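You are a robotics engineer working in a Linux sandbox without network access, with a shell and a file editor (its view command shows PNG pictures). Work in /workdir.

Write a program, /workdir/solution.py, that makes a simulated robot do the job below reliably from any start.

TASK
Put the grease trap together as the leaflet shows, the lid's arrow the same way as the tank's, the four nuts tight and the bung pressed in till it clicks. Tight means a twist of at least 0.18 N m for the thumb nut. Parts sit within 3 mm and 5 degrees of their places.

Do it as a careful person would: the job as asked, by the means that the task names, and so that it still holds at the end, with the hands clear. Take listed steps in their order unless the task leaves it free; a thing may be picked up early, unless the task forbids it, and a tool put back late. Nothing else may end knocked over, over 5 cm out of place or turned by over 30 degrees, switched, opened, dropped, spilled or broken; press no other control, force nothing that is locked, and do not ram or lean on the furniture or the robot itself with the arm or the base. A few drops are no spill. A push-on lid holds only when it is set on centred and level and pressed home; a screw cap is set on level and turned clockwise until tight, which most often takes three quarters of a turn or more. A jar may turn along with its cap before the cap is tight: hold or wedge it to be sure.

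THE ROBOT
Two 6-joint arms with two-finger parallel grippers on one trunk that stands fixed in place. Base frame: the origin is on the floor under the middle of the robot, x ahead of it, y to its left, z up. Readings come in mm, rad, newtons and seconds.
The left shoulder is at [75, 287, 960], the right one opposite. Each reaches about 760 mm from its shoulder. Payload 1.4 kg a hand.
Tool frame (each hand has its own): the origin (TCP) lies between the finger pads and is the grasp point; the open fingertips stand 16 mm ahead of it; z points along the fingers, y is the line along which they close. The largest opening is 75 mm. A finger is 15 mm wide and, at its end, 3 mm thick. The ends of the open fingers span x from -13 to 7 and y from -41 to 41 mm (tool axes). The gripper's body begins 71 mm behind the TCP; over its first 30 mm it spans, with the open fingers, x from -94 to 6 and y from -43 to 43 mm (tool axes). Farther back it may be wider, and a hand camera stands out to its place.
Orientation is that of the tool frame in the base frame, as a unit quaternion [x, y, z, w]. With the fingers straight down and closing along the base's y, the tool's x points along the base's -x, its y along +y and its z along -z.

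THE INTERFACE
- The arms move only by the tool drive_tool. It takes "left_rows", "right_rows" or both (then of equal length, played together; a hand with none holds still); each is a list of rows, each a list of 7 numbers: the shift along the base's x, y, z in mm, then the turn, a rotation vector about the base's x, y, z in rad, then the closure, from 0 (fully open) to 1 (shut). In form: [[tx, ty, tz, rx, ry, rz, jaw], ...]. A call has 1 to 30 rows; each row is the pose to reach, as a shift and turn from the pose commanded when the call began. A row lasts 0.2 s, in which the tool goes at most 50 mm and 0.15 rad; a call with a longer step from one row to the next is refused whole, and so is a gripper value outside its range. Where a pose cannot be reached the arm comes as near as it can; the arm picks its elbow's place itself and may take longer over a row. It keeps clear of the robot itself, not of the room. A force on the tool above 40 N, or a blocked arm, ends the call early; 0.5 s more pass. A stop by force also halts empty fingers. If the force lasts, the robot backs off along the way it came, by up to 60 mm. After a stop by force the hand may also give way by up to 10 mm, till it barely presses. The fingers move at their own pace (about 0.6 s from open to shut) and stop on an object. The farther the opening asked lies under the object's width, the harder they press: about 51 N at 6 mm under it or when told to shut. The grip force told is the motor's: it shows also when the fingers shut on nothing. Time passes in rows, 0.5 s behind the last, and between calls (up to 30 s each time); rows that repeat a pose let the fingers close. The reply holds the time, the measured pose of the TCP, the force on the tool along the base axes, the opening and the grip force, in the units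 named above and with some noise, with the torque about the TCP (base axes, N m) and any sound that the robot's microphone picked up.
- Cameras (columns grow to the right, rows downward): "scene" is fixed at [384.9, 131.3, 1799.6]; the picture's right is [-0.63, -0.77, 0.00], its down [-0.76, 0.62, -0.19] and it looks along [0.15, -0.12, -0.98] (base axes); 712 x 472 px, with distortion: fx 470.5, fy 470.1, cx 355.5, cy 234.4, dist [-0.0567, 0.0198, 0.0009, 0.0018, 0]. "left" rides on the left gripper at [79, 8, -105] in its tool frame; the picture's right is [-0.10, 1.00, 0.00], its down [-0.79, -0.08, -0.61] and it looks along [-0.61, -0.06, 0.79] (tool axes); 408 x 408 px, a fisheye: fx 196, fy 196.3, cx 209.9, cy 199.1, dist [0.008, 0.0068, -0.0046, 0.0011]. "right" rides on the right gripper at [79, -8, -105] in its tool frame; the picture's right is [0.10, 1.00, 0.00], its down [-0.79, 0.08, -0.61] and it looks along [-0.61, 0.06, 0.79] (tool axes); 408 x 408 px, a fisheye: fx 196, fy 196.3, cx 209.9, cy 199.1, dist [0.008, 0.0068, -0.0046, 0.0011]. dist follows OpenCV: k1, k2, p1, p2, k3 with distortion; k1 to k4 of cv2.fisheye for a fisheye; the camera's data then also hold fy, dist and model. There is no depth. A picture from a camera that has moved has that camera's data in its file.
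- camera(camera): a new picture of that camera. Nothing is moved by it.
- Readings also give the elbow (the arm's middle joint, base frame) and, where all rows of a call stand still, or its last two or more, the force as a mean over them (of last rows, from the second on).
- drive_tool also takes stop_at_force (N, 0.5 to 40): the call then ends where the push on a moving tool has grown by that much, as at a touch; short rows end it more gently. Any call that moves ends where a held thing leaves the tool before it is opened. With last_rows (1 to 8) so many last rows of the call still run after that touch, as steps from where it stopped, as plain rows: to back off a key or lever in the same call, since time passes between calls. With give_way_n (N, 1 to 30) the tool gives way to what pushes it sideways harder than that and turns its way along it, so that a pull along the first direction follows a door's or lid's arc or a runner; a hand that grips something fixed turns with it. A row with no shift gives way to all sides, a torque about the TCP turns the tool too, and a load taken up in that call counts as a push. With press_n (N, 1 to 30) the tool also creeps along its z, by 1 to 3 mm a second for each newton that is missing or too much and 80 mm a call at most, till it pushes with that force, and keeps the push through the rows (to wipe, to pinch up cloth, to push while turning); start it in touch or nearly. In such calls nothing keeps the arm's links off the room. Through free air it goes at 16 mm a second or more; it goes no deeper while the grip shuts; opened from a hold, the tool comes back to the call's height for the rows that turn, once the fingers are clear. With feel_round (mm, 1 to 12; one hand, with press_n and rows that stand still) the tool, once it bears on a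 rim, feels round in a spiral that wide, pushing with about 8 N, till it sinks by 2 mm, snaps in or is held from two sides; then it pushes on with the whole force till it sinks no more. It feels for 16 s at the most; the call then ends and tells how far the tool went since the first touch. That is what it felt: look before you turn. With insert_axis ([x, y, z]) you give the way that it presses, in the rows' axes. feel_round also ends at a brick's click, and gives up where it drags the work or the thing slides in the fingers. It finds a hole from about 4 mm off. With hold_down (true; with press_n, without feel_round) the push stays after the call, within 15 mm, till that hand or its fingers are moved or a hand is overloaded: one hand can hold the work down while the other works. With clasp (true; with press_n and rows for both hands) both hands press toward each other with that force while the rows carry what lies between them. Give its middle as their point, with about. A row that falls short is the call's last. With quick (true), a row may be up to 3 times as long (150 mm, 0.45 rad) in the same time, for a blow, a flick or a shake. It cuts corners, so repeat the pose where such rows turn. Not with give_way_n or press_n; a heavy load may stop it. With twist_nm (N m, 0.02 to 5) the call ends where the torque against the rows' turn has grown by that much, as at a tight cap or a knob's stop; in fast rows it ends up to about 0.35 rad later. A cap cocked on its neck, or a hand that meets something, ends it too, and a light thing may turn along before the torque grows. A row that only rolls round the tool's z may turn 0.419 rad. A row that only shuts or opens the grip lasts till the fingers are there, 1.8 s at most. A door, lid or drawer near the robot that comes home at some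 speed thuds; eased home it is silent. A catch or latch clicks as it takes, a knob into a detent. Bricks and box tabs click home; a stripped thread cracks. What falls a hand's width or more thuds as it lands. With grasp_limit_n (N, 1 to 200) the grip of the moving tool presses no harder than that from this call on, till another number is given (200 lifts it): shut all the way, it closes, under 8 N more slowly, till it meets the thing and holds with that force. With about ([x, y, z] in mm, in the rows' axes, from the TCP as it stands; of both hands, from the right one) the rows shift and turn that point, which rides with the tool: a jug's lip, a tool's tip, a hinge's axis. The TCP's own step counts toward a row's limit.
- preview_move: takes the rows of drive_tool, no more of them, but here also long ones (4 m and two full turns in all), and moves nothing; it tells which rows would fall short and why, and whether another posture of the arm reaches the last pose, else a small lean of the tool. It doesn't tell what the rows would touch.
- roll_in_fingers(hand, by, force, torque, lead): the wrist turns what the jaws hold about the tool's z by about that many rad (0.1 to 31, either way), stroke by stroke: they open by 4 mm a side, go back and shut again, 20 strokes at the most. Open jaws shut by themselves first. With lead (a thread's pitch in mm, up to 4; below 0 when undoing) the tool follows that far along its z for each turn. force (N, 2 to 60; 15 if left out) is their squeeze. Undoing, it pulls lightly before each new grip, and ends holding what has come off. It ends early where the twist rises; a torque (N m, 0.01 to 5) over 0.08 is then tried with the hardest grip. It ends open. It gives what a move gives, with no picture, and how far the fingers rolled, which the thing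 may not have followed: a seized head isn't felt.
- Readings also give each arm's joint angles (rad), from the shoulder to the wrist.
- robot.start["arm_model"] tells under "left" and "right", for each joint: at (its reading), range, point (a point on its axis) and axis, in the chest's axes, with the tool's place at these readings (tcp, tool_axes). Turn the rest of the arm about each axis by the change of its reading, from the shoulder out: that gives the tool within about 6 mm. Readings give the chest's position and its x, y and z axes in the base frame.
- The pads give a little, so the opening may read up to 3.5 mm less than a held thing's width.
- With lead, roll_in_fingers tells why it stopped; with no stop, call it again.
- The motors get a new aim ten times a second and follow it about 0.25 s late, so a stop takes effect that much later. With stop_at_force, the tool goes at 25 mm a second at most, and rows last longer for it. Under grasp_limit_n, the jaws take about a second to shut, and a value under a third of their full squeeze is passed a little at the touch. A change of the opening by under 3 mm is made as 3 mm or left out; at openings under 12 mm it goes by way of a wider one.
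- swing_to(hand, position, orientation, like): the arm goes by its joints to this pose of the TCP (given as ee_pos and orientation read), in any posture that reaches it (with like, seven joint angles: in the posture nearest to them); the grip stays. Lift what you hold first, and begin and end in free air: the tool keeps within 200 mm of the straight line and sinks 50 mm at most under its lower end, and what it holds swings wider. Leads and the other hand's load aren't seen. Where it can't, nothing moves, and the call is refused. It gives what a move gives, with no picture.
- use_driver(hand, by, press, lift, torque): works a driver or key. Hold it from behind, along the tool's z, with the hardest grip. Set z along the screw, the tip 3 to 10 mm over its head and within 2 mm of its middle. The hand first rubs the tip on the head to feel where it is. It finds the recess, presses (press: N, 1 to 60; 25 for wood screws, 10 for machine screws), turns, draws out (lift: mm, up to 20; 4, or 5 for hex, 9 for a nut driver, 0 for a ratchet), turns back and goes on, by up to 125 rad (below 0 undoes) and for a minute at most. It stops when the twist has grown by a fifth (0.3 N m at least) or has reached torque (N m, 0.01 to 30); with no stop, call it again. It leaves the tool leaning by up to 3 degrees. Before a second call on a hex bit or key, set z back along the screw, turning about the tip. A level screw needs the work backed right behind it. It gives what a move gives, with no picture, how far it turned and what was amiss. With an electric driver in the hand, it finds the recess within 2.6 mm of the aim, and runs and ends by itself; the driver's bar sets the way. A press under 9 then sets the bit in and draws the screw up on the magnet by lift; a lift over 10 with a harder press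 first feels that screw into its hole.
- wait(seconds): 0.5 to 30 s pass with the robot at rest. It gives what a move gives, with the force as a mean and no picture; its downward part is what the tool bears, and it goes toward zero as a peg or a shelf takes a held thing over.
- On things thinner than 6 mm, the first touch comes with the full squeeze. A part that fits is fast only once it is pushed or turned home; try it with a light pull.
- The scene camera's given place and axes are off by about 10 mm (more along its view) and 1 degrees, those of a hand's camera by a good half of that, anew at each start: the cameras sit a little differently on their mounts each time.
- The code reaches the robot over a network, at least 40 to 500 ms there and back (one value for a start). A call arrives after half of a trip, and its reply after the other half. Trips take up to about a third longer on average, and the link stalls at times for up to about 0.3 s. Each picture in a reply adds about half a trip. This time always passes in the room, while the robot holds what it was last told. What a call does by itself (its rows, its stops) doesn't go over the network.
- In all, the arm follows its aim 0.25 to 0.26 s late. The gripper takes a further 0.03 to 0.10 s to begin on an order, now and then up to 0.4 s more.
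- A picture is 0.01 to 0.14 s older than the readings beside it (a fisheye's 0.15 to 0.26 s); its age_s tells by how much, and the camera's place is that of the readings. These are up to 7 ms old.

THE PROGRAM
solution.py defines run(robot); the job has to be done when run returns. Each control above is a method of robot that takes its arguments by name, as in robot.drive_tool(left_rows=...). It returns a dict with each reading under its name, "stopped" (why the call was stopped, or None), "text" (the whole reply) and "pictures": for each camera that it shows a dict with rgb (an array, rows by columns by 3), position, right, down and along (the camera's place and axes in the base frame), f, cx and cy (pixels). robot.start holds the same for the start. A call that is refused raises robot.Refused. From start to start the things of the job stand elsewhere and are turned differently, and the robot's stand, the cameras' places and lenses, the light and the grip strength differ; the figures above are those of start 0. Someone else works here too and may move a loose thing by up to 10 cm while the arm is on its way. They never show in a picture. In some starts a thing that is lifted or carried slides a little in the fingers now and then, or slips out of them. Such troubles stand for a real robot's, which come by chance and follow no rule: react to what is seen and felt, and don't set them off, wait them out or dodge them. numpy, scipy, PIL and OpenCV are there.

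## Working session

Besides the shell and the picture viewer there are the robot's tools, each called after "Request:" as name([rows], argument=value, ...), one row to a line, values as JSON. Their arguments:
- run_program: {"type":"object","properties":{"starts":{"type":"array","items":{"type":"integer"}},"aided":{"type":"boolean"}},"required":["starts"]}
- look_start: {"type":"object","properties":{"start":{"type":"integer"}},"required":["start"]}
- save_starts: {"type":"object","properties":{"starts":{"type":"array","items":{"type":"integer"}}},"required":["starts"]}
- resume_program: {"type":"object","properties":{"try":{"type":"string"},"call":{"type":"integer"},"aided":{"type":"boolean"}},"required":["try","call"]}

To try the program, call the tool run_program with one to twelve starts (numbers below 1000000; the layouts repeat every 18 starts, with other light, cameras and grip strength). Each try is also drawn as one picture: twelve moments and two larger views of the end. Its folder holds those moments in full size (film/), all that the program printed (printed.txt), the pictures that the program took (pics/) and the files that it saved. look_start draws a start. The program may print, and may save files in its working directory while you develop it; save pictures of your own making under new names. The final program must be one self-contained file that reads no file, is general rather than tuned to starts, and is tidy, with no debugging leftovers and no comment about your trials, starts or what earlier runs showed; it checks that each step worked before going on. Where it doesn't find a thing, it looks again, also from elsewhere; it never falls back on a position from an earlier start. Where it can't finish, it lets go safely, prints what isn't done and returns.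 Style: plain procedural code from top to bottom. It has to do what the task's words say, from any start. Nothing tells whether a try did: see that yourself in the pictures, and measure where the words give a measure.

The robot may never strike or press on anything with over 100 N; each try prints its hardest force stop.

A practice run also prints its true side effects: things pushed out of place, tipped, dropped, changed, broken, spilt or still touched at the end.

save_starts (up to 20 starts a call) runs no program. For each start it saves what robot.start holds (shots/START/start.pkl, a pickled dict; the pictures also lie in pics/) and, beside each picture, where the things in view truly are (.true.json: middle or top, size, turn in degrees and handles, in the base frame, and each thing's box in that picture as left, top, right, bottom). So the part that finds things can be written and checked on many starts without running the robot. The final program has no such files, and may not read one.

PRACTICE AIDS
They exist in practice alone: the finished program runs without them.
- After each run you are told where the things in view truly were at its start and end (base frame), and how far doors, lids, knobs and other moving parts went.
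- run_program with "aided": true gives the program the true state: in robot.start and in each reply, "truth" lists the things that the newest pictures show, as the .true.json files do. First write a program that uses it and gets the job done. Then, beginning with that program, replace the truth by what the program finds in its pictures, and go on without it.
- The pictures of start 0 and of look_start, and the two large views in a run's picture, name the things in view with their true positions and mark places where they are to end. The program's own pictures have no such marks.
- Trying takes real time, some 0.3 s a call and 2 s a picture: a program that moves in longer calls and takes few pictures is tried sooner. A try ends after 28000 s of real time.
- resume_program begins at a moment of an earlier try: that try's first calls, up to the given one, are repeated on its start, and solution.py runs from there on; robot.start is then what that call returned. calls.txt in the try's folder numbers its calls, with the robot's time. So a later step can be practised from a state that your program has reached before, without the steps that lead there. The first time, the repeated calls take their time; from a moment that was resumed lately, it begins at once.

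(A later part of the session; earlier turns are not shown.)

```bash
cd /workdir && cat src/h_grip.py
```

```text
# ---------------------------------------------------------------- taking and leaving

ALL_ROUND, BOTH_WAYS = np.arange(0, 360, 15) * DEG, (0, np.pi)
PAD = np.array([2., 0, 10])  # the middle of the pads' ends, in the tool's frame
HARDEST = 200
# For each thing: the opening to take it, the openings that hold it, the opening to leave it, its height above the pads.
JAWS = {"strainer": (72, (48, 60), 63, 26), "pipe": (44, (23, 30), 35, 26), "lid": (34, (12, 18), 34, 30),
        "bung": (36, (13, 19), 30, 25), **{name: (26, (1.2, 4.6), 14, 36) for name in SLOT_X},
        **{nut: (42, (23.5, 30), 42, 25) for nut in NUTS}}
JAWS_ON_HANDLE = (30, (8, 15), 24, 26)  # the strainer, taken by its handle


def grip_at(point, tilt, bearing=0.):
    """The tool's pose that has the pads' ends at a point, fingers tilted toward the bearing."""
    return pose(point, tool_axes(bearing, tilt)) @ pose(-PAD)


def grip_above(height, tilt, bearing=0.):
    """The grip on an upright round thing that keeps the fingertips just above a height."""
    return grip_at((0, 0, height + 4.8 * np.cos(tilt) + 5.4 * np.sin(tilt)), tilt, bearing)


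def backed(tool, height):
    """The tool drawn up and back, in the upright plane between its fingers."""
    ahead = unit(np.cross(tool[:3, 1], UP))
    return pose(height * (UP - ahead * np.clip(ahead @ tool[:3, 2], -.5, .5))) @ tool


def hand_room(tool, opening, scene):
    """How near the hand comes to the things of a scene; the parts that its camera cannot watch need more room."""
    fingers = fingers_at(opening)
    unseen = distance(apply(tool, np.vstack([BODY_POINTS, fingers[fingers[:, 0] < -45]])), scene)
    return min(distance(apply(tool, fingers), scene), unseen - 3, unseen / 2.5)


def room_from_above(tool, opening, scene):
    return min(hand_room(M, opening, scene) for M in (tool, backed(tool, 15), backed(tool, 36), raised(tool, 30)))


def ease(hand, tool, opening, scene, rise):
    """How well the hand gets to a pose from above; negative if it hardly does."""
    reach = min(reach_margin(hand, tool), reach_margin(hand, raised(tool, rise)) + 3)
    if reach < -10:
        return reach - 100
    room, q = room_from_above(tool, opening, scene), true_joints(hand, tool)[0]
    return (.35 * min(reach, 22) + 3 * min(reach - 6, 0) + 4 * min(room - 4, 0) + .15 * min(room, 20)
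            - 2 * abs(q[4] - np.pi / 2) - abs(q[5])
            - 15 * sum(np.linalg.norm(between(tool, M) * (1, 1, 1, 60, 60, 60)) < 14 for M in S.blocked))


def opening_for(name):
    return S.jaws[name][2 if S.parent[name] == "tank" and name != "lid" else 0]


def stop_short(name, tool, scene):
    """How far above its place a thing must be left to slide on, for the hand to keep clear of the tank."""
    heights = range(0, 40, 2) if name in ("strainer", *SLOT_X) else [0]
    return next((h for h in heights if hand_room(raised(tool, h), S.jaws[name][2], scene) > 2), heights[-1])


def leaving_ease(hand, name, tool, scene, rise):
    short = stop_short(name, tool, scene) if reach_margin(hand, tool) > -10 else 0
    return ease(hand, raised(tool, short), S.jaws[name][2], scene, rise - short) - .5 * short


def stand(name):
    """The pose of a thing if it stood quite upright."""
    return pose(where(name)[:3, 3], rot_z(heading(where(name)[:3, 0])))


def alike_turns(name):
    """The turns about its upright axis after which a thing is as before."""
    return [pose(R=rot_z(turn)) for turn in ((0,) if name == "lid" else ALL_ROUND if name in ROUND else BOTH_WAYS)]


def choose_grip(name, styles, goal, rise):
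    """Picks the hand and the style of grip that suit both where the thing is and where it is to go.

    Gives the score, the hand, and the tool's pose on the thing for taking and for leaving.
    A plate may be taken with the little lean that its rack allows."""
    scene, start, end = obstacles(name), stand(name), where("tank") @ goal
    leans = (0, -2.5, 2.5) if name in SLOT_X and S.parent[name] == "board" else (0,)
    options = []
    for hand in HANDS:
        for style, cost in styles:
            grips = [turn @ style for turn in alike_turns(name)]
            leave, k = max((leaving_ease(hand, name, end @ grip, scene, rise), k) for k, grip in enumerate(grips))
            takes = [(pose(R=rot_y(lean * DEG)) @ grip, 1.5 * abs(lean)) for lean in leans for grip in grips]
            options += [(ease(hand, start @ grip, opening_for(name), scene, 20) - extra + leave - cost, hand, grip, grips[k])
                        for grip, extra in takes]
    plan = max(options, key=lambda option: option[0])
    log("plan", name, float(plan[0]), plan[1], "lean %.1f" % (plan[2][2, 1] / DEG), apply(plan[2], PAD), np.arccos(-plan[3][2, 2]) / DEG, "take reach/room", round(reach_margin(plan[1], start @ plan[2])), round(hand_room(start @ plan[2], opening_for(name), scene), 1), "short", stop_short(name, end @ plan[3], scene), "leave reach/room", [round(reach_margin(plan[1], raised(end @ plan[3], h))) for h in (0, rise)], round(hand_room(end @ plan[3], S.jaws[name][2], scene), 1))  #dev
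    return plan


def park(hand):
    bearing = .5 * SIDE[hand]
    travel(hand, pose(shoulder(hand) + rot_z(bearing) @ (250, 0, 60), tool_axes(bearing, 0)))


def use(hand):
    """Takes the other hand out of the way and lets this one get its bearings."""
    other = HANDS[hand == "left"]
    if S.working != hand and (S.working or np.linalg.norm((where(other)[:3, 3] - where("tank")[:3, 3])[:2]) < 520):
        park(other)
    S.working = hand
    if hand not in S.oriented:
        for k, spot in enumerate([(-40 * SIDE[hand], -130, 290), (40, -60, 240)]):
            spot = apply(where("tank"), spot)
            tool = pose(spot, tool_axes(heading(spot - shoulder(hand)) - .5 * k * SIDE[hand], 25 * DEG))
            travel(hand, leaned_into_reach(hand, tool), FULL_OPENING)
            picture = snapshot(hand)
            see_kit(picture)
            for name in ("board", *BOARD_PLACE):
                see(picture, name, least=.62)
            see_fingers(picture)
            find(picture, "tank")
        S.oriented.append(hand)


def in_fingers(hand, name):
    return S.jaw[hand] > .99 and S.jaws[name][1][0] < S.opening[hand] < S.jaws[name][1][1]


def holds_well(hand, name):
    """Whether the carried thing still lies in the fingers so that it can be brought to its place."""
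    goal, rise = S.errand
    shift = np.linalg.norm(between(S.grip, inverse(local_pose(name))) * (1, 1, 1, 57, 57, 57))
    planned, now = (leaving_ease(hand, name, tool, obstacles(name), rise)
                    for tool in (where("tank") @ goal @ S.grip, tool_for(name, goal)))
    log("  holds", float(shift), float(planned), float(now))  #dev
    return shift < 4 or shift < 13 and now > planned - 12


def see_load(picture):
    """Checks that the carried thing lies in the fingers as before, and notes it if it has slid down or swung."""
    hand, before, change = picture["camera"], S.cov.copy(), None
    name = held_by(hand)
    still, pads = try_fit(picture, name)[0], inverse(local_pose(name)) @ pose(PAD)
    lever, shift = np.hypot(*pads[:2, 3]), .7 if name in SLOT_X else 2
    slide = (0, 0, min(7, SHAPES[name]["edges"][:, 2].max() / 5), 0, 0, 0)
    swing = (shift, .1, shift, .1 * DEG, (2.5 + lever / 15) * DEG, .1 * DEG)
    top = still["score"] if still else 0
    for sigma, frame, doubt in ((slide, np.eye(4), 3), (swing, pads, 10)):
        loosen(name, sigma, frame)
        fit, seen, H = try_fit(picture, name)
        log("  load", name, *["(%d %.2f %.1f %s)" % (f["count"], f["match"], f["score"], between(seen, f["pose"]) * (1, 1, 1, 57, 57, 57)) for f in (still, fit) if f])  #dev
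        if fit and fit["match"] > .6 and fit["score"] - doubt > top:
            step = between(seen, fit["pose"])
            if step[2] < -1.5 or sigma is swing and np.linalg.norm(step * (1, 1, 1, 60, 60, 60)) > 2:
                top, change = fit["score"] - doubt, (S.cov.copy(), fit, seen, H)
    S.cov = change[0] if change else before
    if change:
        log("  SLID", between(change[2], change[1]["pose"]) * (1, 1, 1, 57, 57, 57))  #dev
        absorb(hand, name, *change[1:])
        if not holds_well(hand, name):
            raise Trouble(f"the {name} has shifted in the fingers")


def watch(hand, *names, load=True):
    """Looks at the tank, which a touch may have shifted, at the named things, and at what the hand carries."""
    loosen("tank", (.4, .4, 0, 0, 0, .1 * DEG))
    found = look(hand, "tank", *names)
    name = held_by(hand)
    if name and not in_fingers(hand, name):
        raise Trouble(f"the {name} has left the fingers")
    if name and load:
        see_load(S.picture)
    tell(name) if name else 0  #dev
    return found


def check_arrow(picture):
    """The lid's outline fits both ways round; its label tells which way the arrow points."""
    turned = pose(R=rot_z(np.pi))
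    fits = [try_fit(picture, "lid", label)[0] for label in (LID_LABEL, placed(turned, LID_LABEL))]
    if all(fits) and fits[1]["match"] > fits[0]["match"] + .5:
        put("lid", S.parent["lid"], where("lid") @ turned)
        raise Trouble("the lid lies the other way round")


def confirm(hand, name):
    """Makes sure that a thing is where it is thought to be, before the hand closes in on it."""
    for camera in (hand, "scene"):
        picture = snapshot(camera)
        see_kit(picture)
        if name != "tank":
            see(picture, "tank", least=GOOD_MATCH)
        before = where(name)
        if name == "tank" and S.parent["lid"] == "tank" and see(picture, "lid", least=GOOD_MATCH):
            see(picture, "tank")
            return
        found = find(picture, name)
        if found is False:
            seek(hand, name)
            raise Trouble(f"the {name} was not where it was thought to be")
        if np.linalg.norm(between(before, where(name)) * (1, 1, 1, 0, 0, 60 * (name not in ROUND))) > 20:
            raise Trouble(f"the {name} has moved")
        if name == "lid":
            check_arrow(picture)
        if found:
            return


def close_in(hand, name, grip, opening, hover):
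    """Brings the open fingers round a thing, to a tool pose given in its frame."""
    use(hand)
    loosen(name, (1, 1, 0, 0, 2 * DEG * (name in SLOT_X), .5 * DEG))
    travel(hand, leaned_into_reach(hand, raised(backed(stand(name) @ grip, hover), 30)), opening)
    confirm(hand, name)
    move(hand, backed(stand(name) @ grip, hover), 10)
    confirm(hand, name)
    settle(hand, backed(stand(name) @ grip, hover), 1.5, 4)
    tell(name) if name != "tank" else 0  #dev
    move(hand, stand(name) @ grip, 8)
    get_round(hand, name, grip)


def get_round(hand, name, grip):
    """Corrects by sight the pose of the open fingers round a thing."""
    for _ in range(3):
        look(hand, "board", *sorted({"tank", name}, key=lambda other: other == name))
        log("closing in", between(stand(name) @ grip, where(hand)) * (1, 1, 1, 57, 57, 57), *rd(hand))  #dev
        if (np.array(miss(hand, stand(name) @ grip, PAD)) < (1.2, 1.8, .018)).all():
            break
        settle(hand, stand(name) @ grip, 1, 1.5, .015, PAD)
    log("closed in", between(stand(name) @ grip, where(hand)) * (1, 1, 1, 57, 57, 57))  #dev
    if max(miss(hand, stand(name) @ grip, PAD)) > 6:
        S.blocked.append(stand(name) @ grip)
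        raise Trouble(f"the fingers do not get round the {name}")


def lift_out(hand, name):
    """Lifts the thing just gripped straight up, pulling a little harder while it sticks."""
    start, foot = where(hand), where(name)[2, 3]
    for pull in (0, 1.5, 3, 5):
        poses = line(where(hand), raised(start, 26), 5)
        drive(hand, pressing(hand, poses, [pull * UP] * len(poses), [where(name)[:3, 3]] * len(poses)))
        log("lifted", float(pull), where(name)[2, 3] - foot, between(raised(start, 26), where(hand)) * (1, 1, 1, 57, 57, 57), *rd(hand))  #dev
        if where(name)[2, 3] > foot + 20:
            return True
    return False


def grasp(hand, name, grip, leave):
    """Shuts the fingers on a thing, notes how it lies between them and lifts it a little."""
    lies, support, place = inverse(where(hand)) @ stand(name) @ grip, S.parent[name], where(name)
    set_jaws(hand, 0, HARDEST)
    log("shut", *rd(hand))  #dev
    if not in_fingers(hand, name):
        raise Trouble(f"the {name} is not in the fingers")
    lies = pose(lies[:3, 3] * (1, 0, 1), rot_y(turn_vector(lies[:3, :3])[1]))
    put(name, hand, where(hand) @ lies @ inverse(leave), np.zeros(6))
    loosen(name, (.7, .3, .7, .5 * DEG, .7 * DEG, .5 * DEG), leave @ pose(PAD))
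    S.grip = leave
    if not lift_out(hand, name) or not in_fingers(hand, name):
        put(name, support, place)
        raise Trouble(f"the {name} does not come up")


def grip_anew(hand, name):
    """Stands a plate that has shifted in the fingers on an end of the tank's flange, and grips it afresh."""
    ends = [pose((x, 0, FLANGE_TOP)) for x in (-114, 114)]
    place = max(ends, key=lambda end: reach_margin(hand, where("tank") @ end @ S.grip))
    carry(hand, name, raised(place, 30))
    line_up(hand, name, raised(place, 14), 1.5, .02)
    guide(hand, name, [place])
    poses = line(where(hand), where("tank") @ place @ S.grip, 4)
    drive(hand, pressing(hand, poses, [-3 * UP] * len(poses), [where(name)[:3, 3]] * len(poses)))
    watch(hand, load=False)
    x, y, _ = apply(inverse(where("tank")), apply(where(name), (0, 0, 20)))
    put(name, "tank", where("tank") @ pose((x, y, FLANGE_TOP)), (1, 5, .3, .2 * DEG, 1.5 * DEG, 1 * DEG))
    drive(hand, [wanted_joints(hand, where(hand))] * 4, [1, 1, closure(12), closure(12)])
    tell(name)  #dev
    try:
        get_round(hand, name, S.grip)
    finally:
        grasp(hand, name, S.grip, S.grip)


def set_back(hand, name):
    """Sets the carried thing down on the board."""
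    scene = obstacles(name)
    places = [inverse(where("tank")) @ where("board") @ SPARE_PLACE[name] @ turn for turn in alike_turns(name)]
    place = max(places, key=lambda place: ease(hand, tool_for(name, place), S.jaws[name][0], scene, 25))
    travel(hand, leaned_into_reach(hand, tool_for(name, raised(place, 28))))
    look(hand, "board", "tank")
    for height in (8, -3):
        move(hand, leaned_into_reach(hand, tool_for(name, raised(place, height))), 5)
    put(name, "board", on_ground(where(name)[:3, 3], heading(where(name)[:3, 0])), (3, 3, .3, .005, .005, .03))
    let_go(hand, S.jaws[name][0], 40)


def rake_out(name):
    """Sweeps a small thing out from under the tank's flange with the shut fingers, leaned away from the wall."""
    spot = apply(inverse(where("tank")), where(name)[:3, 3])
    inward = pose(R=where("tank")[:3, :3] @ rot_z(heading(np.clip(spot[:2], -WALL, WALL) - spot[:2])))
    scene, options = obstacles(name), []
    for hand, side, turn, tilt, lean, depth in product(HANDS, (1, -1), (60, 75, 90, 105), (-5, 10, 25, 40),
                                                       (25, 30, 35, 40), (10, 13, 17, 22)):
        axes = rot_z(side * turn * DEG) @ rot_x(-side * lean * DEG) @ tool_axes(0, tilt * DEG)
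        flank = rot_z((turn - 90) * DEG)[:, 0]
        behind = np.array([depth, 3 + 22 * flank[1], 15])
        points = [(depth - 35, -28, 50), (depth, -28, 15), behind, behind - (depth + 30) * flank]
        path = [inward @ pose(np.multiply(p, (1, side, 1)), axes) @ pose(-PAD) for p in points]
        poses = [pose(where(name)[:3, 3]) @ M for M in path]
        reach = min(reach_margin(hand, M) for M in poses)
        if reach > -4:
            room = min(hand_room(M, 0, scene) for M in poses)
            options.append((min(reach, 20) / 4 + 6 * min(room - 3.5, 0) + depth - .2 * lean, hand, path))
            options[-1] += ((side, turn, tilt, lean, depth, round(reach), round(room, 1)),)  #dev
    if not options:
        raise Trouble(f"no hand gets behind the {name}")
    log("rake", spot, *[(round(o[0], 1), o[1], o[3]) for o in sorted(options, key=lambda option: -option[0])[:2]])  #dev
    options = [o[:3] for o in options]  #dev
    _, hand, path = max(options, key=lambda option: option[0])
    use(hand)
    travel(hand, pose(where(name)[:3, 3]) @ path[0], 0)
    confirm(hand, name)
    move(hand, pose(where(name)[:3, 3]) @ path[1], 7)
    for _ in range(2):
        look(hand, "board", "tank", name)
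        settle(hand, pose(where(name)[:3, 3]) @ path[1], 1, 1.5, .02, PAD)
    poses = [pose(where(name)[:3, 3]) @ M for M in path]
    tell(name)  #dev
    drive(hand, commands_along(hand, way_through(poses[1:], 5)))
    put(name, "board", on_ground(apply(where(hand), PAD) + 21 * unit((poses[3] - poses[2])[:3, 3]), 0), (4, 4, .3, .005, .005, .03))
    move(hand, leaned_into_reach(hand, raised(where(hand), 35)), 7)
    find(snapshot(hand), name)
    tell(name)  #dev


def take(name, styles, goal, rise):
    """Picks a thing up and tells with which hand.  One that is held already gets a new grip if it needs one."""
    hand, S.errand = S.parent[name], (goal, rise)
    if hand in HANDS:
        if S.setbacks % 2 and holds_well(hand, name):
            return hand
        if name in SLOT_X:
            grip_anew(hand, name)
            return hand
        set_back(hand, name)
    score, hand, grip, leave = choose_grip(name, styles, goal, rise)
    if hand not in S.oriented:
        use(hand)
        score, hand, grip, leave = choose_grip(name, styles, goal, rise)
    if name in ("bung", *NUTS) and S.parent[name] == "board":
        if room_from_above(stand(name) @ grip, opening_for(name), obstacles("trunk", "board", "bung", *NUTS)) < 2:
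            rake_out(name)
            raise Trouble(f"the {name} stood too near the tank")
    if score < -100:
        raise Trouble(f"no hand reaches both the {name} and its place")
    close_in(hand, name, grip, opening_for(name), S.jaws[name][3])
    checkpoint("round " + name)  #dev
    support = S.parent[name]
    grasp(hand, name, grip, leave)
    if support == "board":
        move(hand, leaned_into_reach(hand, backed(where(hand), 12)), 7)
        look(hand, "board", name)
        see_load(S.picture)
    tell(name)  #dev
    checkpoint("took " + name)  #dev
    return hand


def tool_for(name, place):
    """The tool's pose that has the carried thing at a place in the tank's frame."""
    return where("tank") @ place @ inverse(local_pose(name))


def off(name, place):
    """How far a thing is from a place in the tank's frame: level, in height, and in tilt."""
    gap = between(where("tank") @ place, where(name))
    return np.hypot(gap[0], gap[1]), gap[2], np.hypot(gap[3], gap[4])


def carry(hand, name, place):
    """Carries the thing to a place in the tank's frame and makes sure that the tank is still there."""
    travel(hand, leaned_into_reach(hand, tool_for(name, place)))
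    confirm(hand, "tank")


def line_up(hand, name, place, level, angle, *names, load=True):
    """Lowers the carried thing to a place and corrects it by sight."""
    watch(hand, *names, load=load)
    guide(hand, name, [place], 7)
    for _ in range(4):
        watch(hand, *names, load=load)
        aim, point = tool_for(name, place), local_pose(name)[:3, 3]
        if (np.array(miss(hand, aim, point)) <= (1.2 * level, 3.5, 1.2 * angle)).all():
            break
        settle(hand, aim, level, 3, angle, point)


def guide(hand, name, places, step=5, spot=(0, 0, 0), push=(0, 0, 0)):
    """Leads the carried thing through places, with a push (N) at a spot of it; places and push in the tank's frame."""
    poses = way_through([where(hand)] + [tool_for(name, place) for place in places], step) or [where(hand)]
    spots = [apply(tool @ local_pose(name), spot) for tool in poses]
    drive(hand, pressing(hand, poses, [where("tank")[:3, :3] @ push] * len(poses), spots))


def pressing(hand, poses, forces, spots):
    """Joint commands that follow the poses and push at a spot of each with a force (N)."""
    return [q + arm_jacobian(hand, q, spot)[:3].T @ force / 1000 / STIFFNESS
            for q, force, spot in zip(commands_along(hand, poses), forces, spots)]


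def jiggle(hand, name, place, spot, force, size, turn=0., rows=28, push=(0, 0, 0)):
    """Presses a spot of the carried thing down and rubs it to and fro about its place, to find a hole or a slot."""
    tool, at = tool_for(name, place), apply(where("tank") @ place, spot)
    t = np.arange(1, rows + 1)
    fade = np.minimum(1, (rows - t) / 3)
    angle = heading(where("tank")[:3, 0]) + (RANDOM.uniform(0, 7) + .27 * t) * (name not in SLOT_X)
    shifts = np.c_[np.cos(angle), np.sin(angle), 0 * t] * (size * fade * np.sin(t * np.pi / 4))[:, None]
    poses = [pose(at + shift, rot_z(yaw)) @ pose(-at) @ tool for shift, yaw in zip(shifts, turn * fade * np.sin(.6 * t))]
    ways = unit(np.diff(shifts, axis=0, prepend=0))
    drive(hand, pressing(hand, poses, force * (.3 * ways - UP) + where("tank")[:3, :3] @ push, at + shifts))


def let_go(hand, opening, rise):
    """Eases off whatever push there is, opens the fingers and draws the hand up."""
    tool = where(hand)
    drive(hand, [wanted_joints(hand, tool)] * 3, [S.jaw[hand], closure(opening), closure(opening)])
    move(hand, leaned_into_reach(hand, raised(tool, rise)), 7)


def leave_thing(hand, name, rise=35):
    """Lets go of the thing in or on the tank."""
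    put(name, "tank", where(name), (.8, .8, 1.2, .7 * DEG, .7 * DEG, .7 * DEG))
    let_go(hand, S.jaws[name][2], rise)


def seated(hand, name, goal, level=2.5, height=4.5):
    """Looks whether a thing that was let go sits in its place."""
    found = watch(hand, *(["lid"] if S.parent["lid"] == "tank" and name != "lid" else []), name)[name]
    tell(name)  #dev
    log("left", found, np.array(off(name, goal)) * (1, 1, 57))  #dev
    return found is not False and (np.array(off(name, goal)) < (level, height, 4 * DEG)).all()


def check_seat(hand, name, goal, **tolerance):
    if not seated(hand, name, goal, **tolerance):
        raise Trouble(f"the {name} does not sit in its place")


def check_inside(hand, name, goal, sigma, **tolerance):
    """Looks into the tank from one side of a thing and, if that leaves doubt, from the other."""
    for shift in (-30, 100):
        put(name, "tank", where("tank") @ goal, sigma)
        spot = apply(where("tank"), (goal[0, 3] + shift * SIDE[hand], -30, 200))
        travel(hand, leaned_into_reach(hand, pose(spot, tool_axes(heading(spot - shoulder(hand)), 20 * DEG))))
        if seated(hand, name, goal, **tolerance):
            return
    raise Trouble(f"the {name} does not sit in its place")


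def recover():
    """Brings the working hand into a safe state after a step went wrong."""
    hand = S.working
    name = held_by(hand)
    if name and not in_fingers(hand, name):
        last = where(name)
        put(name, "board", on_ground(last[:3, 3], heading(last[:3, 0])))
        let_go(hand, max(S.jaws[name][2], 20), 50)
        seek(hand, name)
    elif name:
        move(hand, leaned_into_reach(hand, raised(where(hand), 20)), 7)
    elif hand:
        let_go(hand, S.opening[hand] + 12 * (S.jaw[hand] > .99), 50)
```

```bash
cd /workdir && cat src/i_steps.py
```

```text
# ---------------------------------------------------------------- bringing the far studs within reach

def turn_left_to(axes):
    """The angle by which the tank has yet to turn to have the given axes."""
    return turn_vector(axes @ where("tank")[:3, :3].T)[2]


def swing_tank(k, turn):
    """Pinches near stud k and slides that end of the tank round the other end, by an angle."""
    point, pivot = np.array([*STUDS[k], STUD_TOP - 4.5]), np.array([-.65 * STUDS[k][0], 0, 0])
    end = where("tank") @ pose(pivot, rot_z(turn)) @ pose(-pivot)
    way = np.sign(turn) * unit(np.cross(UP, point - 2 * pivot))
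    options = []
    for hand in HANDS:
        bearing = heading(point - apply(inverse(where("tank")), shoulder(hand)))
        for tilt in range(15, 41, 5):
            grip = pose((*STUDS[k], 0)) @ grip_above(STUD_TOP - 9.5, tilt * DEG, bearing)
            options.append((min(ease(hand, M @ grip, 30, {}, 30) for M in (where("tank"), end)) - .1 * tilt, hand, grip))
    _, hand, grip = max(options, key=lambda option: option[0])
    close_in(hand, "tank", grip, 30, 22)
    set_jaws(hand, 0, HARDEST)
    log("stud", *rd(hand))  #dev
    if not 2 < S.opening[hand] < 9:
        raise Trouble("the stud is not in the fingers")
    grip, force = inverse(where("tank")) @ where(hand), 6.5
    for _ in range(30):
        if np.sign(turn) * turn_left_to(end[:3, :3]) < 1.6 * DEG or force > 17 or S.opening[hand] < 2:
            break
        at, push = apply(where("tank"), point), where("tank")[:3, :3] @ way
        tool, before = pose(8 * push) @ where("tank") @ grip, apply(where(hand), PAD)
        drive(hand, pressing(hand, [tool] * 2, [force * push] * 2, [at] * 2))
        shift, arm = (apply(where(hand), PAD) - before) * (1, 1, 0), np.cross(UP, at - where("tank")[:3, 3])
        slide = np.linalg.solve(np.eye(3) + np.outer(arm, arm) / 100 ** 2, shift)
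        guess = on_ground(where("tank")[:3, 3] + slide, heading(where("tank")[:3, 0]) + arm @ slide / 100 ** 2)
        spread = 1 + .3 * np.linalg.norm(shift)
        put("tank", "board", guess, (spread, spread, .5, .005, .005, spread / 120))
        look(hand, "tank", *{"lid"} & {*riders("tank")}, "board")
        moved = (apply(where("tank"), point) - at) @ push
        force += 1.2 if moved < 2.5 else -1 if moved > 12 else 0
        log("drag", force, shift, moved, turn_left_to(end[:3, :3]) / DEG, *rel("tank", "board"), [truth_of("tank")[k] for k in ("centre", "yaw", "tilt")], *rd(hand))  #dev
    loosen("tank", (1, 1, 0, 0, 0, .5 * DEG))
    let_go(hand, 30, 30)
    watch(hand, "board")


def draw_near(k):
    """If no hand can work at far stud k, draws that end of the tank toward the robot."""
    for _ in range(3):
        stud = apply(where("tank"), (*STUDS[k], 0))
        far = min(np.linalg.norm((stud - apply(base_error(hand, S.x), shoulder(hand)))[:2]) for hand in HANDS)
        log("far", k, float(far))  #dev
        if far < 606:
            return
        S.first_axes.setdefault(k, where("tank")[:3, :3])
        swing_tank(3 - k, -np.sign(STUDS[k][0]) * ((far - 585) / 230 + DEG))
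    raise Trouble("a far stud stays out of reach")


def push_back(k):
    """Slides the end of the tank that was drawn near back to where it stood."""
    for _ in range(3 if S.setbacks < 4 else 0):
        turn = turn_left_to(S.first_axes[k]) if k in S.first_axes else 0
        if abs(turn) < 7 * DEG:
            return
        swing_tank(3 - k, turn)
    print("The tank may not be quite back where it stood.")


# ---------------------------------------------------------------- the steps of the leaflet

def fit_plate(name):
    """Sets the plate's near corner into its slot, then the far one, and slides it down, rocking it if it jams."""
    def corner_at(y, z, slant):
        return pose((SLOT_X[name], y, z), rot_x(slant * DEG)) @ pose((0, 60.8, 0))

    goal = GOAL[name]
    styles = [(grip_at((0, y, PLATE_HEIGHT[name] - depth), tilt * DEG, 90 * DEG), .05 * tilt - .15 * y - .4 * depth)
              for tilt in range(16, 77, 4) for y in (0, -15, -30, -42, -50) for depth in (15, 21)]
    hand = take(name, styles, goal, 105)
    near, far = (0, -60, 0), (0, 60, 0)
    carry(hand, name, corner_at(-55, FLANGE_TOP + 28, 10))
    line_up(hand, name, corner_at(-55, FLANGE_TOP + 6, 10), .8, .012)
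    trace(name)  #dev
    guide(hand, name, [corner_at(-56, RIB_TOP, 10)], 4)
    trace(name)  #dev
    jiggle(hand, name, corner_at(-56, RIB_TOP - 2, 10), near, 2, 2, rows=14, push=(0, -1, 0))
    trace(name)  #dev
    guide(hand, name, [corner_at(-60, RIB_TOP - 10, 10), corner_at(-61, RIB_TOP - 10, 4.5)], 4, near, (0, -2, -1))
    trace(name)  #dev
    jiggle(hand, name, corner_at(-61, RIB_TOP - 10, 3), far, 1.5, 2, rows=14, push=(0, -2, 0))
    trace(name)  #dev
    guide(hand, name, [corner_at(-61, RIB_TOP - 14, 0), corner_at(-61, RIB_TOP - 23, 0)], 4)
    trace(name)  #dev
    watch(hand, load=False)
    corners = apply(inverse(where("tank") @ goal) @ where(name), [near, far])
    log("in slot", corners.ravel(), *rd(hand))  #dev
    if abs(corners[:, 0]).max() > 3.3 or corners[:, 2].max() > 80:
        raise Trouble(f"the {name} does not enter its slot")
    short = stop_short(name, tool_for(name, goal), obstacles(name))
    for force in (0, 2, 3, 4):
        middle, drop = where(name) @ pose((0, 0, 25)), short - off(name, goal)[1]
        rocks = force * DEG * np.sin(np.arange(1, 17 if force else 9) * np.pi / 4)
        poses = [raised(middle @ pose(R=rot_x(rock)) @ inverse(middle) @ where(hand), drop * min(k / 8, 1))
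                 for k, rock in enumerate(rocks, 1)]
        drive(hand, pressing(hand, poses, [-force * UP] * len(poses), [middle[:3, 3]] * len(poses)))
        watch(hand, load=False)
        log("down", short, force, np.array(off(name, goal)), *rd(hand))  #dev
        if off(name, goal)[1] < short + 5:
            break
    if off(name, goal)[1] > short + 22:
        raise Trouble(f"the {name} does not slide down its slot")
    leave_thing(hand, name)
    check_inside(hand, name, goal, (.5, .7, 2 + short / 3, .5 * DEG, .5 * DEG, .4 * DEG))


def leave_strainer(hand, name, level):
    """Lowers the strainer as far as the hand can go, centres it in its chamber and lets it slide to the floor."""
    short, middle = max(stop_short(name, tool_for(name, GOAL[name]), obstacles(name)), 4), (0, 0, 30)
    guide(hand, name, [raised(GOAL[name], short)], 8)
    for _ in range(5):
        watch(hand, load=False)
        if off(name, GOAL[name])[1] > short + 14:
            raise Trouble("the strainer does not go down into the tank")
        aim = tool_for(name, raised(GOAL[name], short))
        if miss(hand, aim, apply(local_pose(name), middle))[0] < level:
            break
        settle(hand, aim, .7 * level, 2, .012, apply(local_pose(name), middle), 2)
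    log(short, *rd(hand))  #dev
    leave_thing(hand, name)


def fit_strainer(name):
    """Takes the strainer by its rim and lowers it into the inlet's chamber."""
    goal = GOAL[name]
    hand = take(name, [(grip_at((0, 0, 81), tilt * DEG), .05 * tilt) for tilt in range(0, 56, 5)], goal, 105)
    carry(hand, name, raised(goal, 122))
    line_up(hand, name, raised(goal, 104), 1, .015)
    guide(hand, name, [raised(goal, 55)], 8)
    watch(hand)
    if off(name, goal)[1] > 69:
        raise Trouble("the strainer does not go into the tank")
    leave_strainer(hand, name, 1.5)
    check_inside(hand, name, goal, (2, 2, 1.5, .5 * DEG, .5 * DEG, 1 * DEG), level=8)


def centre_strainer(name):
    """Unless the strainer has landed right in the middle of its chamber, sets it there by its handle."""
    if S.setbacks == 0 and off(name, GOAL[name])[0] < 1:
        return
    S.jaws[name] = JAWS_ON_HANDLE
    styles = [(grip_at((0, 0, 83), tilt * DEG, 90 * DEG), .05 * tilt) for tilt in range(0, 56, 5)]
    hand = take(name, styles, GOAL[name], 30)
    if off(name, GOAL[name])[0] > 10:
        carry(hand, name, raised(GOAL[name], 122))
    leave_strainer(hand, name, .9)
    check_inside(hand, name, GOAL[name], (1, 1, 1.5, .5 * DEG, .5 * DEG, 1 * DEG), level=2.2)


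def fit_pipe(name):
    """Lowers the pipe into the outlet's chamber and works it onto the spigot."""
    goal = GOAL[name]
    styles = [(grip_at((0, 0, z), tilt * DEG), .05 * tilt + .4 * (z - 60)) for tilt in range(0, 56, 5) for z in (60, 66, 72)]
    hand = take(name, styles, goal, 105)
    carry(hand, name, raised(goal, 120))
    watch(hand)
    guide(hand, name, [raised(goal, 105), raised(goal, 45)], 8)
    line_up(hand, name, raised(goal, 26), .5, .02, load=False)
    guide(hand, name, [raised(goal, 12)], 4)
    for k in range(5):
        watch(hand, load=False)
        if off(name, goal)[1] < 16.5:
            break
        jiggle(hand, name, raised(goal, 16), (0, 0, 0), 2, 1.5 + .6 * k, rows=20)
    else:
        raise Trouble("the pipe does not go onto its spigot")
    guide(hand, name, [raised(goal, -3)], 4)
    drive(hand, pressing(hand, [tool_for(name, goal)] * 2, [-4 * UP] * 2, [where(name)[:3, 3]] * 2))
    watch(hand, load=False)
    leave_thing(hand, name)
    check_seat(hand, name, goal, level=5)


def stud_depths():
    """How far each stud has entered the lid."""
    return STUD_TOP - apply(inverse(where("tank")) @ where("lid"), np.c_[STUDS, np.zeros(4)])[:, 2]


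def thread_lid(hand):
    """Works the slanted lid onto one stud, then onto its neighbour, then onto the other two."""
    def slanted(spot, pitch, roll):
        return pose(np.add(spot, STUD_TOP * UP), rot_y(pitch * DEG) @ rot_x(roll * DEG)) @ pose(np.negative(spot))

    stages = [((*STUDS[0], 0), -1.5, -3, 2, 0), ((*STUDS[1], 0), -1.5, -4, 2, .005), ((0, -74, 0), 0, -2.5, 3, .005)]
    place = raised(slanted(*stages[0][:3]), 4)
    move(hand, tool_for("lid", place), 7)
    watch(hand)
    settle(hand, tool_for("lid", place), .8, 2, .012, apply(local_pose("lid"), stages[0][0]))
    failures = [0, 0, 0]
    while max(failures) < 5:
        depth = stud_depths()
        log("depths", depth, *rel("lid"))  #dev
        if depth.min() > 3.5:
            return
        k = 0 if depth[0] < 3 else 1 if depth[1] < 3 else 2
        spot, pitch, roll, force, turn = stages[k]
        stray = pose(np.r_[RANDOM.normal(0, 1, 2) * min(failures[k], 1), 0])
        jiggle(hand, "lid", stray @ slanted(spot, pitch, roll), spot, force, 2.5 + .4 * failures[k], turn)
        failures[k] += 1
        watch(hand)
    raise Trouble("the lid does not go over the studs")


def fit_lid(name):
    draw_near(0)
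    goal = GOAL[name]
    styles = [(grip_at((-.5 * tilt * np.cos(bearing), 0, 16), tilt * DEG, bearing), .15 * tilt)
              for tilt in range(0, 51, 5) for bearing in BOTH_WAYS]
    hand = take(name, styles, goal, 30)
    carry(hand, name, pose((0, -65, STUD_TOP + 16)))
    watch(hand)
    move(hand, leaned_into_reach(hand, tool_for(name, pose((0, 0, STUD_TOP + 14)))), 10)
    thread_lid(hand)
    for _ in range(4):
        jiggle(hand, name, goal, (0, 0, 0), 4, 1, rows=10)
        watch(hand)
        log(stud_depths())  #dev
        if stud_depths().min() > 15.5:
            break
    else:
        raise Trouble("the lid does not come down on the tank")
    leave_thing(hand, name)
    check_seat(hand, name, goal, level=3, height=3)


def stroke_range(hand, name):
    """The tilt and the first and last bearing of the widest clockwise stroke round a nut on its stud."""
    centre, scene = raised(where(name), -nut_gap(name))[:3, 3], obstacles(name)
    bearings = heading(centre - shoulder(hand)) + np.arange(-70, 71, 5) * DEG
    options = [(-999, 0, 0, 0)]
    for tilt in np.arange(10, 46, 5) * DEG:
        first = None
        for bearing in bearings:
            tool = pose(centre) @ grip_at((0, 0, 11.5), tilt, bearing)
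            free = min(reach_margin(hand, tool), reach_margin(hand, raised(tool, 20))) > -2 and hand_room(tool, 40, scene) > 2
            first = None if not free else bearing if first is None else first
            if free:
                options.append((bearing - first - .6 * tilt - 6 * max(tilt - 40 * DEG, 0), tilt, bearing, first))
    _, tilt, first, last = max(options)
    log("stroke", tilt / DEG, (first - bearings[14]) / DEG, (last - bearings[14]) / DEG)  #dev
    if first - last < 20 * DEG:
        raise Trouble(f"the {hand} hand has no room to turn the nut")
    return tilt, first, last


def nut_gap(name):
    """How high a nut stands above the lid."""
    return local_pose(name)[2, 3] - FLANGE_TOP - LID_THICKNESS


def twist(hand):
    """The clockwise torque (N m) at the pads: the mean of the reading and of what the last two joints' lag tells."""
    tool, points, axes = arm_chain(hand, S.q[hand])
    spoke = apply(tool, PAD) - points[5]
    share = axes[4:] @ spoke / abs(spoke[2])
    by_lag = (share * trailing(hand)[4:] - abs(share) * FRICTION[4:]) @ STIFFNESS[4:]
    return (by_lag + S.reply[hand + "_wrist_torque"][2] - FRICTION[5] * STIFFNESS[5]) / 2


def stroke(start, end, step):
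    """The bearings of a stroke's rows, with a gentle start and stop."""
    count = int(abs(end - start) / step) + 1
    return start + (end - start) * np.r_[np.arange(count) + .5, count] / count


def screw_down(hand, name):
    """Runs the nut down with light, quick strokes, then tightens it with firm ones, shorter once it resists."""
    def tool_at(bearing):
        return pose(where(name)[:3, 3]) @ grip_at((0, 0, 11.5), tilt, bearing)

    tilt, first, last = stroke_range(hand, name)
    travel(hand, raised(tool_at(first), 22), 40)
    watch(hand, "lid", name)
    move(hand, tool_at(first), 8)
    turned, firm, resisted = 0, False, []
    while turned < 12 * 2 * np.pi and len(resisted) < 8:
        loosen(name, (0, 0, .4, 0, 0, 0))
        shown = watch(hand, "lid", name)[name]
        settle(hand, tool_at(first), 2, 2, .04, PAD, 2)
        firm = firm or nut_gap(name) < .4
        end = max(last, first - (30 if resisted else 75 if firm else 180) * DEG)
        poses = [tool_at(bearing) for bearing in stroke(first, end, .1 if firm else .3)]
        commands = pressing(hand, poses, [-2 * UP] * len(poses), [where(name)[:3, 3]] * len(poses))
        drive(hand, [arm_joints(hand, S.aim[hand])[0]] + commands, [1] * (len(poses) + 1),
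              quick=True, grasp_limit_n=40 if firm else 10)
        turned, torque = turned + first - end, twist(hand)
        log("turned", turned / 6.283, firm, float(torque), S.reply[hand + "_wrist_torque"][2], float(nut_gap(name)), np.array(miss(hand, tool_at(end))), *rd(hand)[4:])  #dev
        tell(name)  #dev
        if not in_fingers(hand, name):
            if not shown:
                put(name, hand, where(name))
            raise Trouble("the nut is not in the fingers")
        if firm and torque > .15:
            resisted.append(torque)
        if len(resisted) > 2 and max(resisted) > .22:
            print(f"{name}: tightened with {max(resisted):.2f} N m")
            return let_go(hand, 40, 30)
        firm = firm or torque > .1 and nut_gap(name) < 3.5
        if nut_gap(name) > .5:
            S.base[name] = raised(S.base[name], -THREAD_PITCH * (first - end) / (2 * np.pi))
        poses = [tool_at(bearing) for bearing in stroke(end, first, .33)]
        drive(hand, [wanted_joints(hand, tool_at(end))] + commands_along(hand, poses), [closure(40)] * (len(poses) + 1), quick=True)
    raise Trouble("the nut does not get tight")


def nut_on(k):
    stud = pose((*STUDS[k], 0))
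    return next((nut for nut in NUTS if S.parent[nut] == "tank" and off(nut, stud)[0] < 8), None)


def set_nut(k):
    """Takes the handiest free nut and works it onto stud k."""
    stud = pose((*STUDS[k], STUD_TOP))
    styles = [(grip_above(4, tilt * DEG), .1 * tilt + max(tilt - 40, 0)) for tilt in (0, 10, 20, 25, 30, 35, 40, 45)]
    free = [nut for nut in NUTS if S.parent[nut] in HANDS] or sorted({*NUTS} - {*map(nut_on, range(4))})
    name = max(free, key=lambda nut: len(free) == 1 or choose_grip(nut, styles, raised(stud, -7), 25)[0])
    hand = take(name, styles, raised(stud, -7), 25)
    carry(hand, name, raised(stud, 22))
    line_up(hand, name, raised(stud, 4), .6, .02, "lid")
    for n in range(5):
        depth = min(off(name, stud)[1], 0) - 1.5
        jiggle(hand, name, raised(stud, depth), (0, 0, 0), 1.5, 2 + .4 * n, rows=20)
        watch(hand, "lid")
        level, above, _ = off(name, stud)
        log("on stud", float(level), float(above), *rd(hand))  #dev
        if above < -4 or level > 5:
            break
    if not -11 < above < -4 or level > 5:
        raise Trouble("the nut does not find its stud")
    leave_thing(hand, name, 22)
    put(name, "tank", where("tank") @ raised(stud, above), (.6, .6, 1.2, .7 * DEG, .7 * DEG, .7 * DEG))
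    check_seat(hand, name, raised(stud, -7), level=4)
    checkpoint("nut placed %d" % k)  #dev


def fit_nut(k):
    if k < 2:
        draw_near(k)
    if not nut_on(k):
        set_nut(k)
    screw_down(S.working, nut_on(k))


def press_home(hand, name, place):
    """Presses the bung down harder and harder while it sinks; tells whether it has snapped in."""
    heights = []
    for force in (1, 5, 9, 12, 14, 16, 18, 20, 22, 24):
        drive(hand, pressing(hand, [tool_for(name, raised(place, 1))] * 2, [-force * UP] * 2, [where(name)[:3, 3]] * 2))
        if S.reply.get("heard"):
            return True
        watch(hand, "lid", load=False)
        heights.append(off(name, place)[1])
        log("press", force, np.array(off(name, place)), *rd(hand))  #dev
        if force > 13 and heights[1] - heights[-1] < 1.2:
            break
    return heights[1] - heights[-1] > 4.2


def fit_bung(name):
    """Sets the bung on its hole and presses it in; if it does not give, tries again a little aside."""
    goal = local_pose("lid") @ pose((BUNG_HOLE_X, 0, LID_THICKNESS - BUNG_PLUG))
    styles = [(grip_above(13, tilt * DEG), .15 * tilt) for tilt in range(0, 41, 5)]
    hand = take(name, styles, goal, 30)
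    carry(hand, name, raised(goal, 32))
    for k in range(7):
        place = goal @ pose(rot_z(2.5 * k) @ (2.4 * min(k, 1), 0, 0))
        place = place @ pose(DEV.get('bung_off', (0, 0, 0)))  #dev
        line_up(hand, name, raised(place, 10), .5, .02, "lid")
        if press_home(hand, name, place):
            break
        move(hand, raised(where(hand), 9), 4)
    else:
        raise Trouble("the bung does not click in")
    leave_thing(hand, name, 25)
    put(name, "tank", where("tank") @ goal, (1, 1, 1.5, 1 * DEG, 1 * DEG, 1 * DEG))
    check_seat(hand, name, goal, level=4)


# ---------------------------------------------------------------- the job

def find_kit(picture):
    """Finds the board; if the arms hide it, they make way and the scene camera looks again."""
    if find_board(picture):
        return
    for hand in HANDS:
        bearing = SIDE[hand] * 1.2
        tool = pose(shoulder(hand) + rot_z(bearing) @ (230, 0, 120), tool_axes(bearing, 0))
        drive(hand, commands_along(hand, line(where(hand), raised(where(hand), 70), 25)))
        drive(hand, commands_along(hand, arc(hand, where(hand), tool, 25)))
        if find_board(snapshot("scene")):
            return
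    raise Trouble("the parts board is not to be seen")


def attempt(what, step, argument):
    """Does a step; after trouble it makes things safe and begins the step again."""
    for setbacks in range(8):
        S.setbacks = setbacks
        try:
            step(argument)
            checkpoint("done " + what)  #dev
            return True
        except Trouble as trouble:
            print(f"{what}: {trouble}")
            log("TROUBLE", what, trouble)  #dev
            checkpoint("trouble " + what)  #dev
        try:
            recover()
        except Trouble as trouble:
            print(f"{what}: {trouble}")
            log("TROUBLE in recover", what, trouble)  #dev
    return False


def finish(hand):
    """Sets down whatever is still held and takes the hand away."""
    if held_by(hand):
        set_back(hand, held_by(hand))
    park(hand)


def run(robot):
    steps = [("finding the kit", find_kit, begin(robot)), ("bringing the tank within reach", draw_near, 0),
             *[(name, fit_plate, name) for name in SLOT_X],
             ("strainer", fit_strainer, "strainer"), ("centring the strainer", centre_strainer, "strainer"),
             ("pipe", fit_pipe, "pipe"), ("lid", fit_lid, "lid"),
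             ("far left nut", fit_nut, 0), ("sliding the tank's left end back", push_back, 0),
             ("far right nut", fit_nut, 1), ("sliding the tank's right end back", push_back, 1),
             ("near right nut", fit_nut, 2), ("near left nut", fit_nut, 3), ("bung", fit_bung, "bung")]
    steps = steps[resumed_at(robot, steps):]  #dev
    while steps and attempt(*steps[0]):
        steps.pop(0)
    if S.working:
        attempt("clearing the hands", finish, S.working)
    print("Not done: " + ", ".join(step[0] for step in steps) if steps else "The grease trap is put together.")
```

```bash
cd /workdir && cat src/g_survey.py
```

```text
# ---------------------------------------------------------------- finding the kit

def begin(robot):
    S.robot, S.x, S.cov = robot, np.zeros(6 * len(SLOTS)), np.zeros((6 * len(SLOTS),) * 2)
    S.q, S.lag, S.opening, S.aim, S.read, S.mount, S.parent = {}, {}, {}, {}, {}, {}, {}
    S.finger_looks, S.working, S.oriented = {hand: 0 for hand in HANDS}, None, []
    S.first_axes, S.blocked, S.jaws = {}, [], dict(JAWS)
    take_reply(robot.start)
    S.jaw = {hand: closure(S.opening[hand]) for hand in HANDS}
    pictures = {camera: {**picture, "camera": camera} for camera, picture in robot.start["pictures"].items()}
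    S.base = {"scene": camera_pose(pictures["scene"])}
    reset_slot("scene", (8, 8, 15, .015, .015, .015))
    put("trunk", None, np.eye(4), np.zeros(6))
    for hand in HANDS:
        for what, sigma in ARM_SIGMA.items():
            reset_slot((hand, what), sigma)
        S.x[SLOTS[hand, "backlash"]] = np.array([-2.3, -.9, -.4, -.4, -.5, -.5]) / 1000
        S.x[SLOTS[hand, "give"]] = -.05
        S.base[hand] = S.mount[hand] = inverse(S.aim[hand]) @ camera_pose(pictures[hand])
        see_fingers(pictures[hand])
    return pictures["scene"]


def colour_maps(picture):
    """How red, orange, yellow and blue each pixel is, from 0 to 1, whatever the light."""
    r, g, b = np.moveaxis(np.log(cv2.GaussianBlur(picture["rgb"], (0, 0), .7).astype(np.float32) + 12), 2, 0)
    warm, cool = r - g - np.median(r - g), g - b - np.median(g - b)
    maps = {RED: (warm - 1.3 * abs(cool) - .15) / .25, ORANGE: np.minimum(warm - .15, cool - .25) / .15,
            YELLOW: (cool - 1.5 * abs(warm - .1) - .3) / .25, BLUE: np.minimum(-warm - .1, -cool - .15) / .15}
    return {colour: np.clip(m, 0, 1) for colour, m in maps.items()}


def board_guesses(picture, height):
    """Poses of the board that put the coloured parts on the picture's coloured patches, best first."""
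    maps, to_camera, cell = colour_maps(picture), inverse(camera_at("scene")), 5
    x, y = np.meshgrid(np.arange(-100, 1200, cell), np.arange(-1000, 1000, cell), indexing="ij")
    spots = [(RED, nut, (0, 0, 16)) for nut in NUTS] + [
        (ORANGE, "bung", (0, 0, 16)), (YELLOW, "lid", (-40, -45, 6)), (YELLOW, "lid", (40, -45, 6)),
        (YELLOW, "weir", (0, 0, 60)), (BLUE, "baffle", (0, -35, 75)), (BLUE, "baffle", (0, 35, 75))]
    layers = []
    for colour, name, point in spots:
        spot = apply(BOARD_PLACE[name], point)
        uv = project(picture, apply(to_camera, np.stack([x, y, np.full(x.shape, height + spot[2])], -1)))
        layer = cv2.remap(cv2.dilate(maps[colour], np.ones((3, 3))), uv.astype(np.float32), None, cv2.INTER_LINEAR)
        layers.append((spot, cv2.GaussianBlur(layer, (0, 0), 1.2)))
    guesses = []
    for yaw in np.arange(0, 360, 2) * DEG:
        total = 0
        for spot, layer in layers:
            shift = rot_z(yaw) @ spot / cell
            total = total + cv2.warpAffine(layer, np.array([[1, 0, -shift[1]], [0, 1, -shift[0]]]), layer.shape[::-1])
        k = np.argmax(total)
        guesses.append((total.flat[k], pose((x.flat[k], y.flat[k], height), rot_z(yaw))))
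    best = []
    for score, M in sorted(guesses, key=lambda guess: -guess[0]):
        if all(np.linalg.norm(between(M, other) * (1, 1, 1, 0, 0, 300)) > 60 for other in best):
            best.append(M)
    return best[:3]


def find_board(picture):
    """Finds the board with its parts in a picture of the scene camera."""
    kit, sigma, fits = kit_shape(BOARD_PLACE), (12, 12, 20, .1 * DEG, .1 * DEG, 2.5 * DEG), []
    for guess in board_guesses(picture, 750):
        put("board", None, guess, sigma)
        fit = try_fit(picture, "board", kit)[0]
        fits += [(fit["score"], guess)] if fit else []
    if not fits:
        return False
    put("board", None, max(fits, key=lambda fit: fit[0])[1], sigma)
    if not see(picture, "board", kit, least=.5):
        return False
    for name, place in BOARD_PLACE.items():
        put(name, "board", where("board") @ place)
    S.table = where("board")[2, 3] - TABLE_BELOW_BOARD
    return True



# ---------------------------------------------------------------- finding a thing that is not where it was

ROUND = ["pipe", "bung", *NUTS]


def ground(point):
    """The height of the board, or else of the table, under a point."""
    x, y, _ = apply(inverse(where("board")), point)
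    on_board = abs(x) < 360 and abs(y) < 140
    return apply(where("board"), (x, y, 0 if on_board else -TABLE_BELOW_BOARD))[2]


def on_ground(point, turn):
    """The pose of a thing that stands upright on the board or the table under a point."""
    board = where("board")[:3, :3]
    return pose((*point[:2], ground(point)), board @ rot_z(turn - heading(board[:, 0])))


def edge_layer(picture, x, y, z):
    """The picture's colour gradients as they would lie on a level plane."""
    X = apply(inverse(camera_at(picture["camera"])), np.stack([x, y, np.full(x.shape, z)], -1))
    uv = project(picture, X)
    flat = cv2.remap(picture["rgb"], uv.astype(np.float32), None, cv2.INTER_LINEAR).astype(np.float32)
    inside = in_picture(picture, X, uv)[..., None]
    return [cv2.Sobel(flat, -1, *order) / 8 * inside for order in ((0, 1), (1, 0))]


def edge_response(layer, angle, colour):
    """Where the layer has an edge that faces the given way, from 0 to 1."""
    c, s = np.cos(angle), np.sin(angle)
    across, along = c * layer[0] + s * layer[1], c * layer[1] - s * layer[0]
    e = np.maximum(-across @ colour, 0) if any(colour) else np.linalg.norm(across, axis=2)
    e = np.maximum(e - np.linalg.norm(along, axis=2), 0).astype(np.float32)
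    return cv2.dilate(e * e / (e * e + 5 ** 2), np.ones((3, 3)))


def scan(picture, name, radius):
    """Upright poses round the last known place that put the thing's upper edges on edges of the picture."""
    edges = SHAPES[name]["edges"]
    edges = edges[edges[:, 8] > .9]
    edges = edges[::len(edges) // 90 + 1]
    centre, size, cell = where(name)[:3, 3], np.hypot(edges[:, 0], edges[:, 1]).max(), 2
    inner, border = int(radius / cell), int(size / cell) + 2
    x, y = centre[:2, None, None] + cell * np.mgrid[-inner - border:inner + border, -inner - border:inner + border]
    turns = heading(where(name)[:3, 0]) + (np.zeros(1) if name in ROUND else np.arange(-90 * DEG, 90 * DEG, 5 / size))
    guesses = []
    for height in {round(ground(centre + (*corner, 0))) for corner in circle(radius, sides=8)} | {round(ground(centre))}:
        layers, responses = {z: edge_layer(picture, x, y, height + z) for z in set(edges[:, 2].round())}, {}
        best, best_turn = np.zeros((2, 2 * inner, 2 * inner))
        for turn in turns:
            total = 0
            for e in placed(pose(R=rot_z(turn)), shape([edges]))["edges"]:
                key = round(e[2]), round(heading(e[9:12]) / (15 * DEG)) % 24, tuple(e[16:19])
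                if key not in responses:
                    responses[key] = edge_response(layers[key[0]], key[1] * 15 * DEG, key[2])
                i, j = border + np.rint(e[:2] / cell).astype(int)
                total = total + responses[key][i:i + 2 * inner, j:j + 2 * inner]
            best_turn[total > best], best = turn, np.maximum(best, total)
        best = cv2.GaussianBlur(best, (0, 0), .7)
        for i, j in np.argwhere((best == cv2.dilate(best, np.ones((7, 7)))) & (best > .3 * len(edges))):
            spot = (x[i + border, j + border], y[i + border, j + border], height)
            guesses.append((best[i, j], pose(spot, rot_z(best_turn[i, j]))))
    scene, points = obstacles(name, *riders(name)), edges[:, :3] * (1, 1, .7)
    guesses = [M for _, M in sorted(guesses, key=lambda guess: -guess[0])[:40] if abs(ground(M[:3, 3]) - M[2, 3]) < 4]
    return [M for M in guesses if distance(apply(M, points), scene) > 3][:6]


def riders(name):
    return [other for other, parent in S.parent.items() if parent == name]


def search(picture, name, radius, rival=None):
    """Searches a picture for a thing round its last known place, and notes it where it fits better than the rival."""
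    least, lowest = (max(GOOD_MATCH, rival["match"] + .1), rival["score"]) if rival else (GOOD_MATCH, 0)
    known, sigma, trials = (S.parent[name], S.base[name], S.x.copy(), S.cov.copy()), (3, 3, .7, .005, .005, .04), []
    for guess in [] if name in SLOT_X else scan(picture, name, radius):
        put(name, "board", guess, sigma)
        fit = try_fit(picture, name)[0]
        log("  guess", name, guess[:3, 3], heading(guess[:3, 0]) / DEG, *((fit["count"], float(fit["match"]), float(fit["score"])) if fit else ()))  #dev
        if fit and fit["match"] > least and fit["score"] > lowest and fit["count"] > 11:
            trials.append((fit["score"], guess))
        S.parent[name], S.base[name], S.x, S.cov = known[0], known[1], known[2].copy(), known[3].copy()
    if trials:
        put(name, "board", max(trials, key=lambda trial: trial[0])[1], sigma)
        see(picture, name)
    return bool(trials)


def find(picture, name):
    """Like see, but a thing that fits poorly where it was is searched for round there."""
    fit = try_fit(picture, name)[0]
    if fit and fit["match"] < GOOD_MATCH and S.parent[name] == "board" and search(picture, name, 130, fit):
        return True
    return see(picture, name)


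def seek(hand, name):
    """Looks for a thing from above, from several places, and last with the scene camera."""
    centre = where(name)[:3, 3] * (1, 1, 0) + (S.table + 270) * UP
    bearing = heading(centre - shoulder(hand))
    for shift, turn in [((-40, 0), 0), ((-60, 90), -.5), ((-60, -90), .5), ((-160, 0), 0), (None, 0)]:
        if shift is None:
            park(hand)
            picture = snapshot("scene")
        else:
            spot = centre + rot_z(bearing) @ (*shift, 0)
            outward = (spot - shoulder(hand)) * (1, 1, 0)
            spot += unit(outward) * (np.clip(np.linalg.norm(outward), 250, 560) - np.linalg.norm(outward))
            travel(hand, leaned_into_reach(hand, pose(spot, tool_axes(bearing + turn, 30 * DEG))))
            picture = snapshot(hand)
        see_kit(picture)
        if name != "tank":
            find(picture, "tank")
        if see(picture, name, least=GOOD_MATCH - .1 * (name in SLOT_X)) or search(picture, name, 160 if shift else 300):
            return
    raise Trouble(f"the {name} is not to be seen")
```

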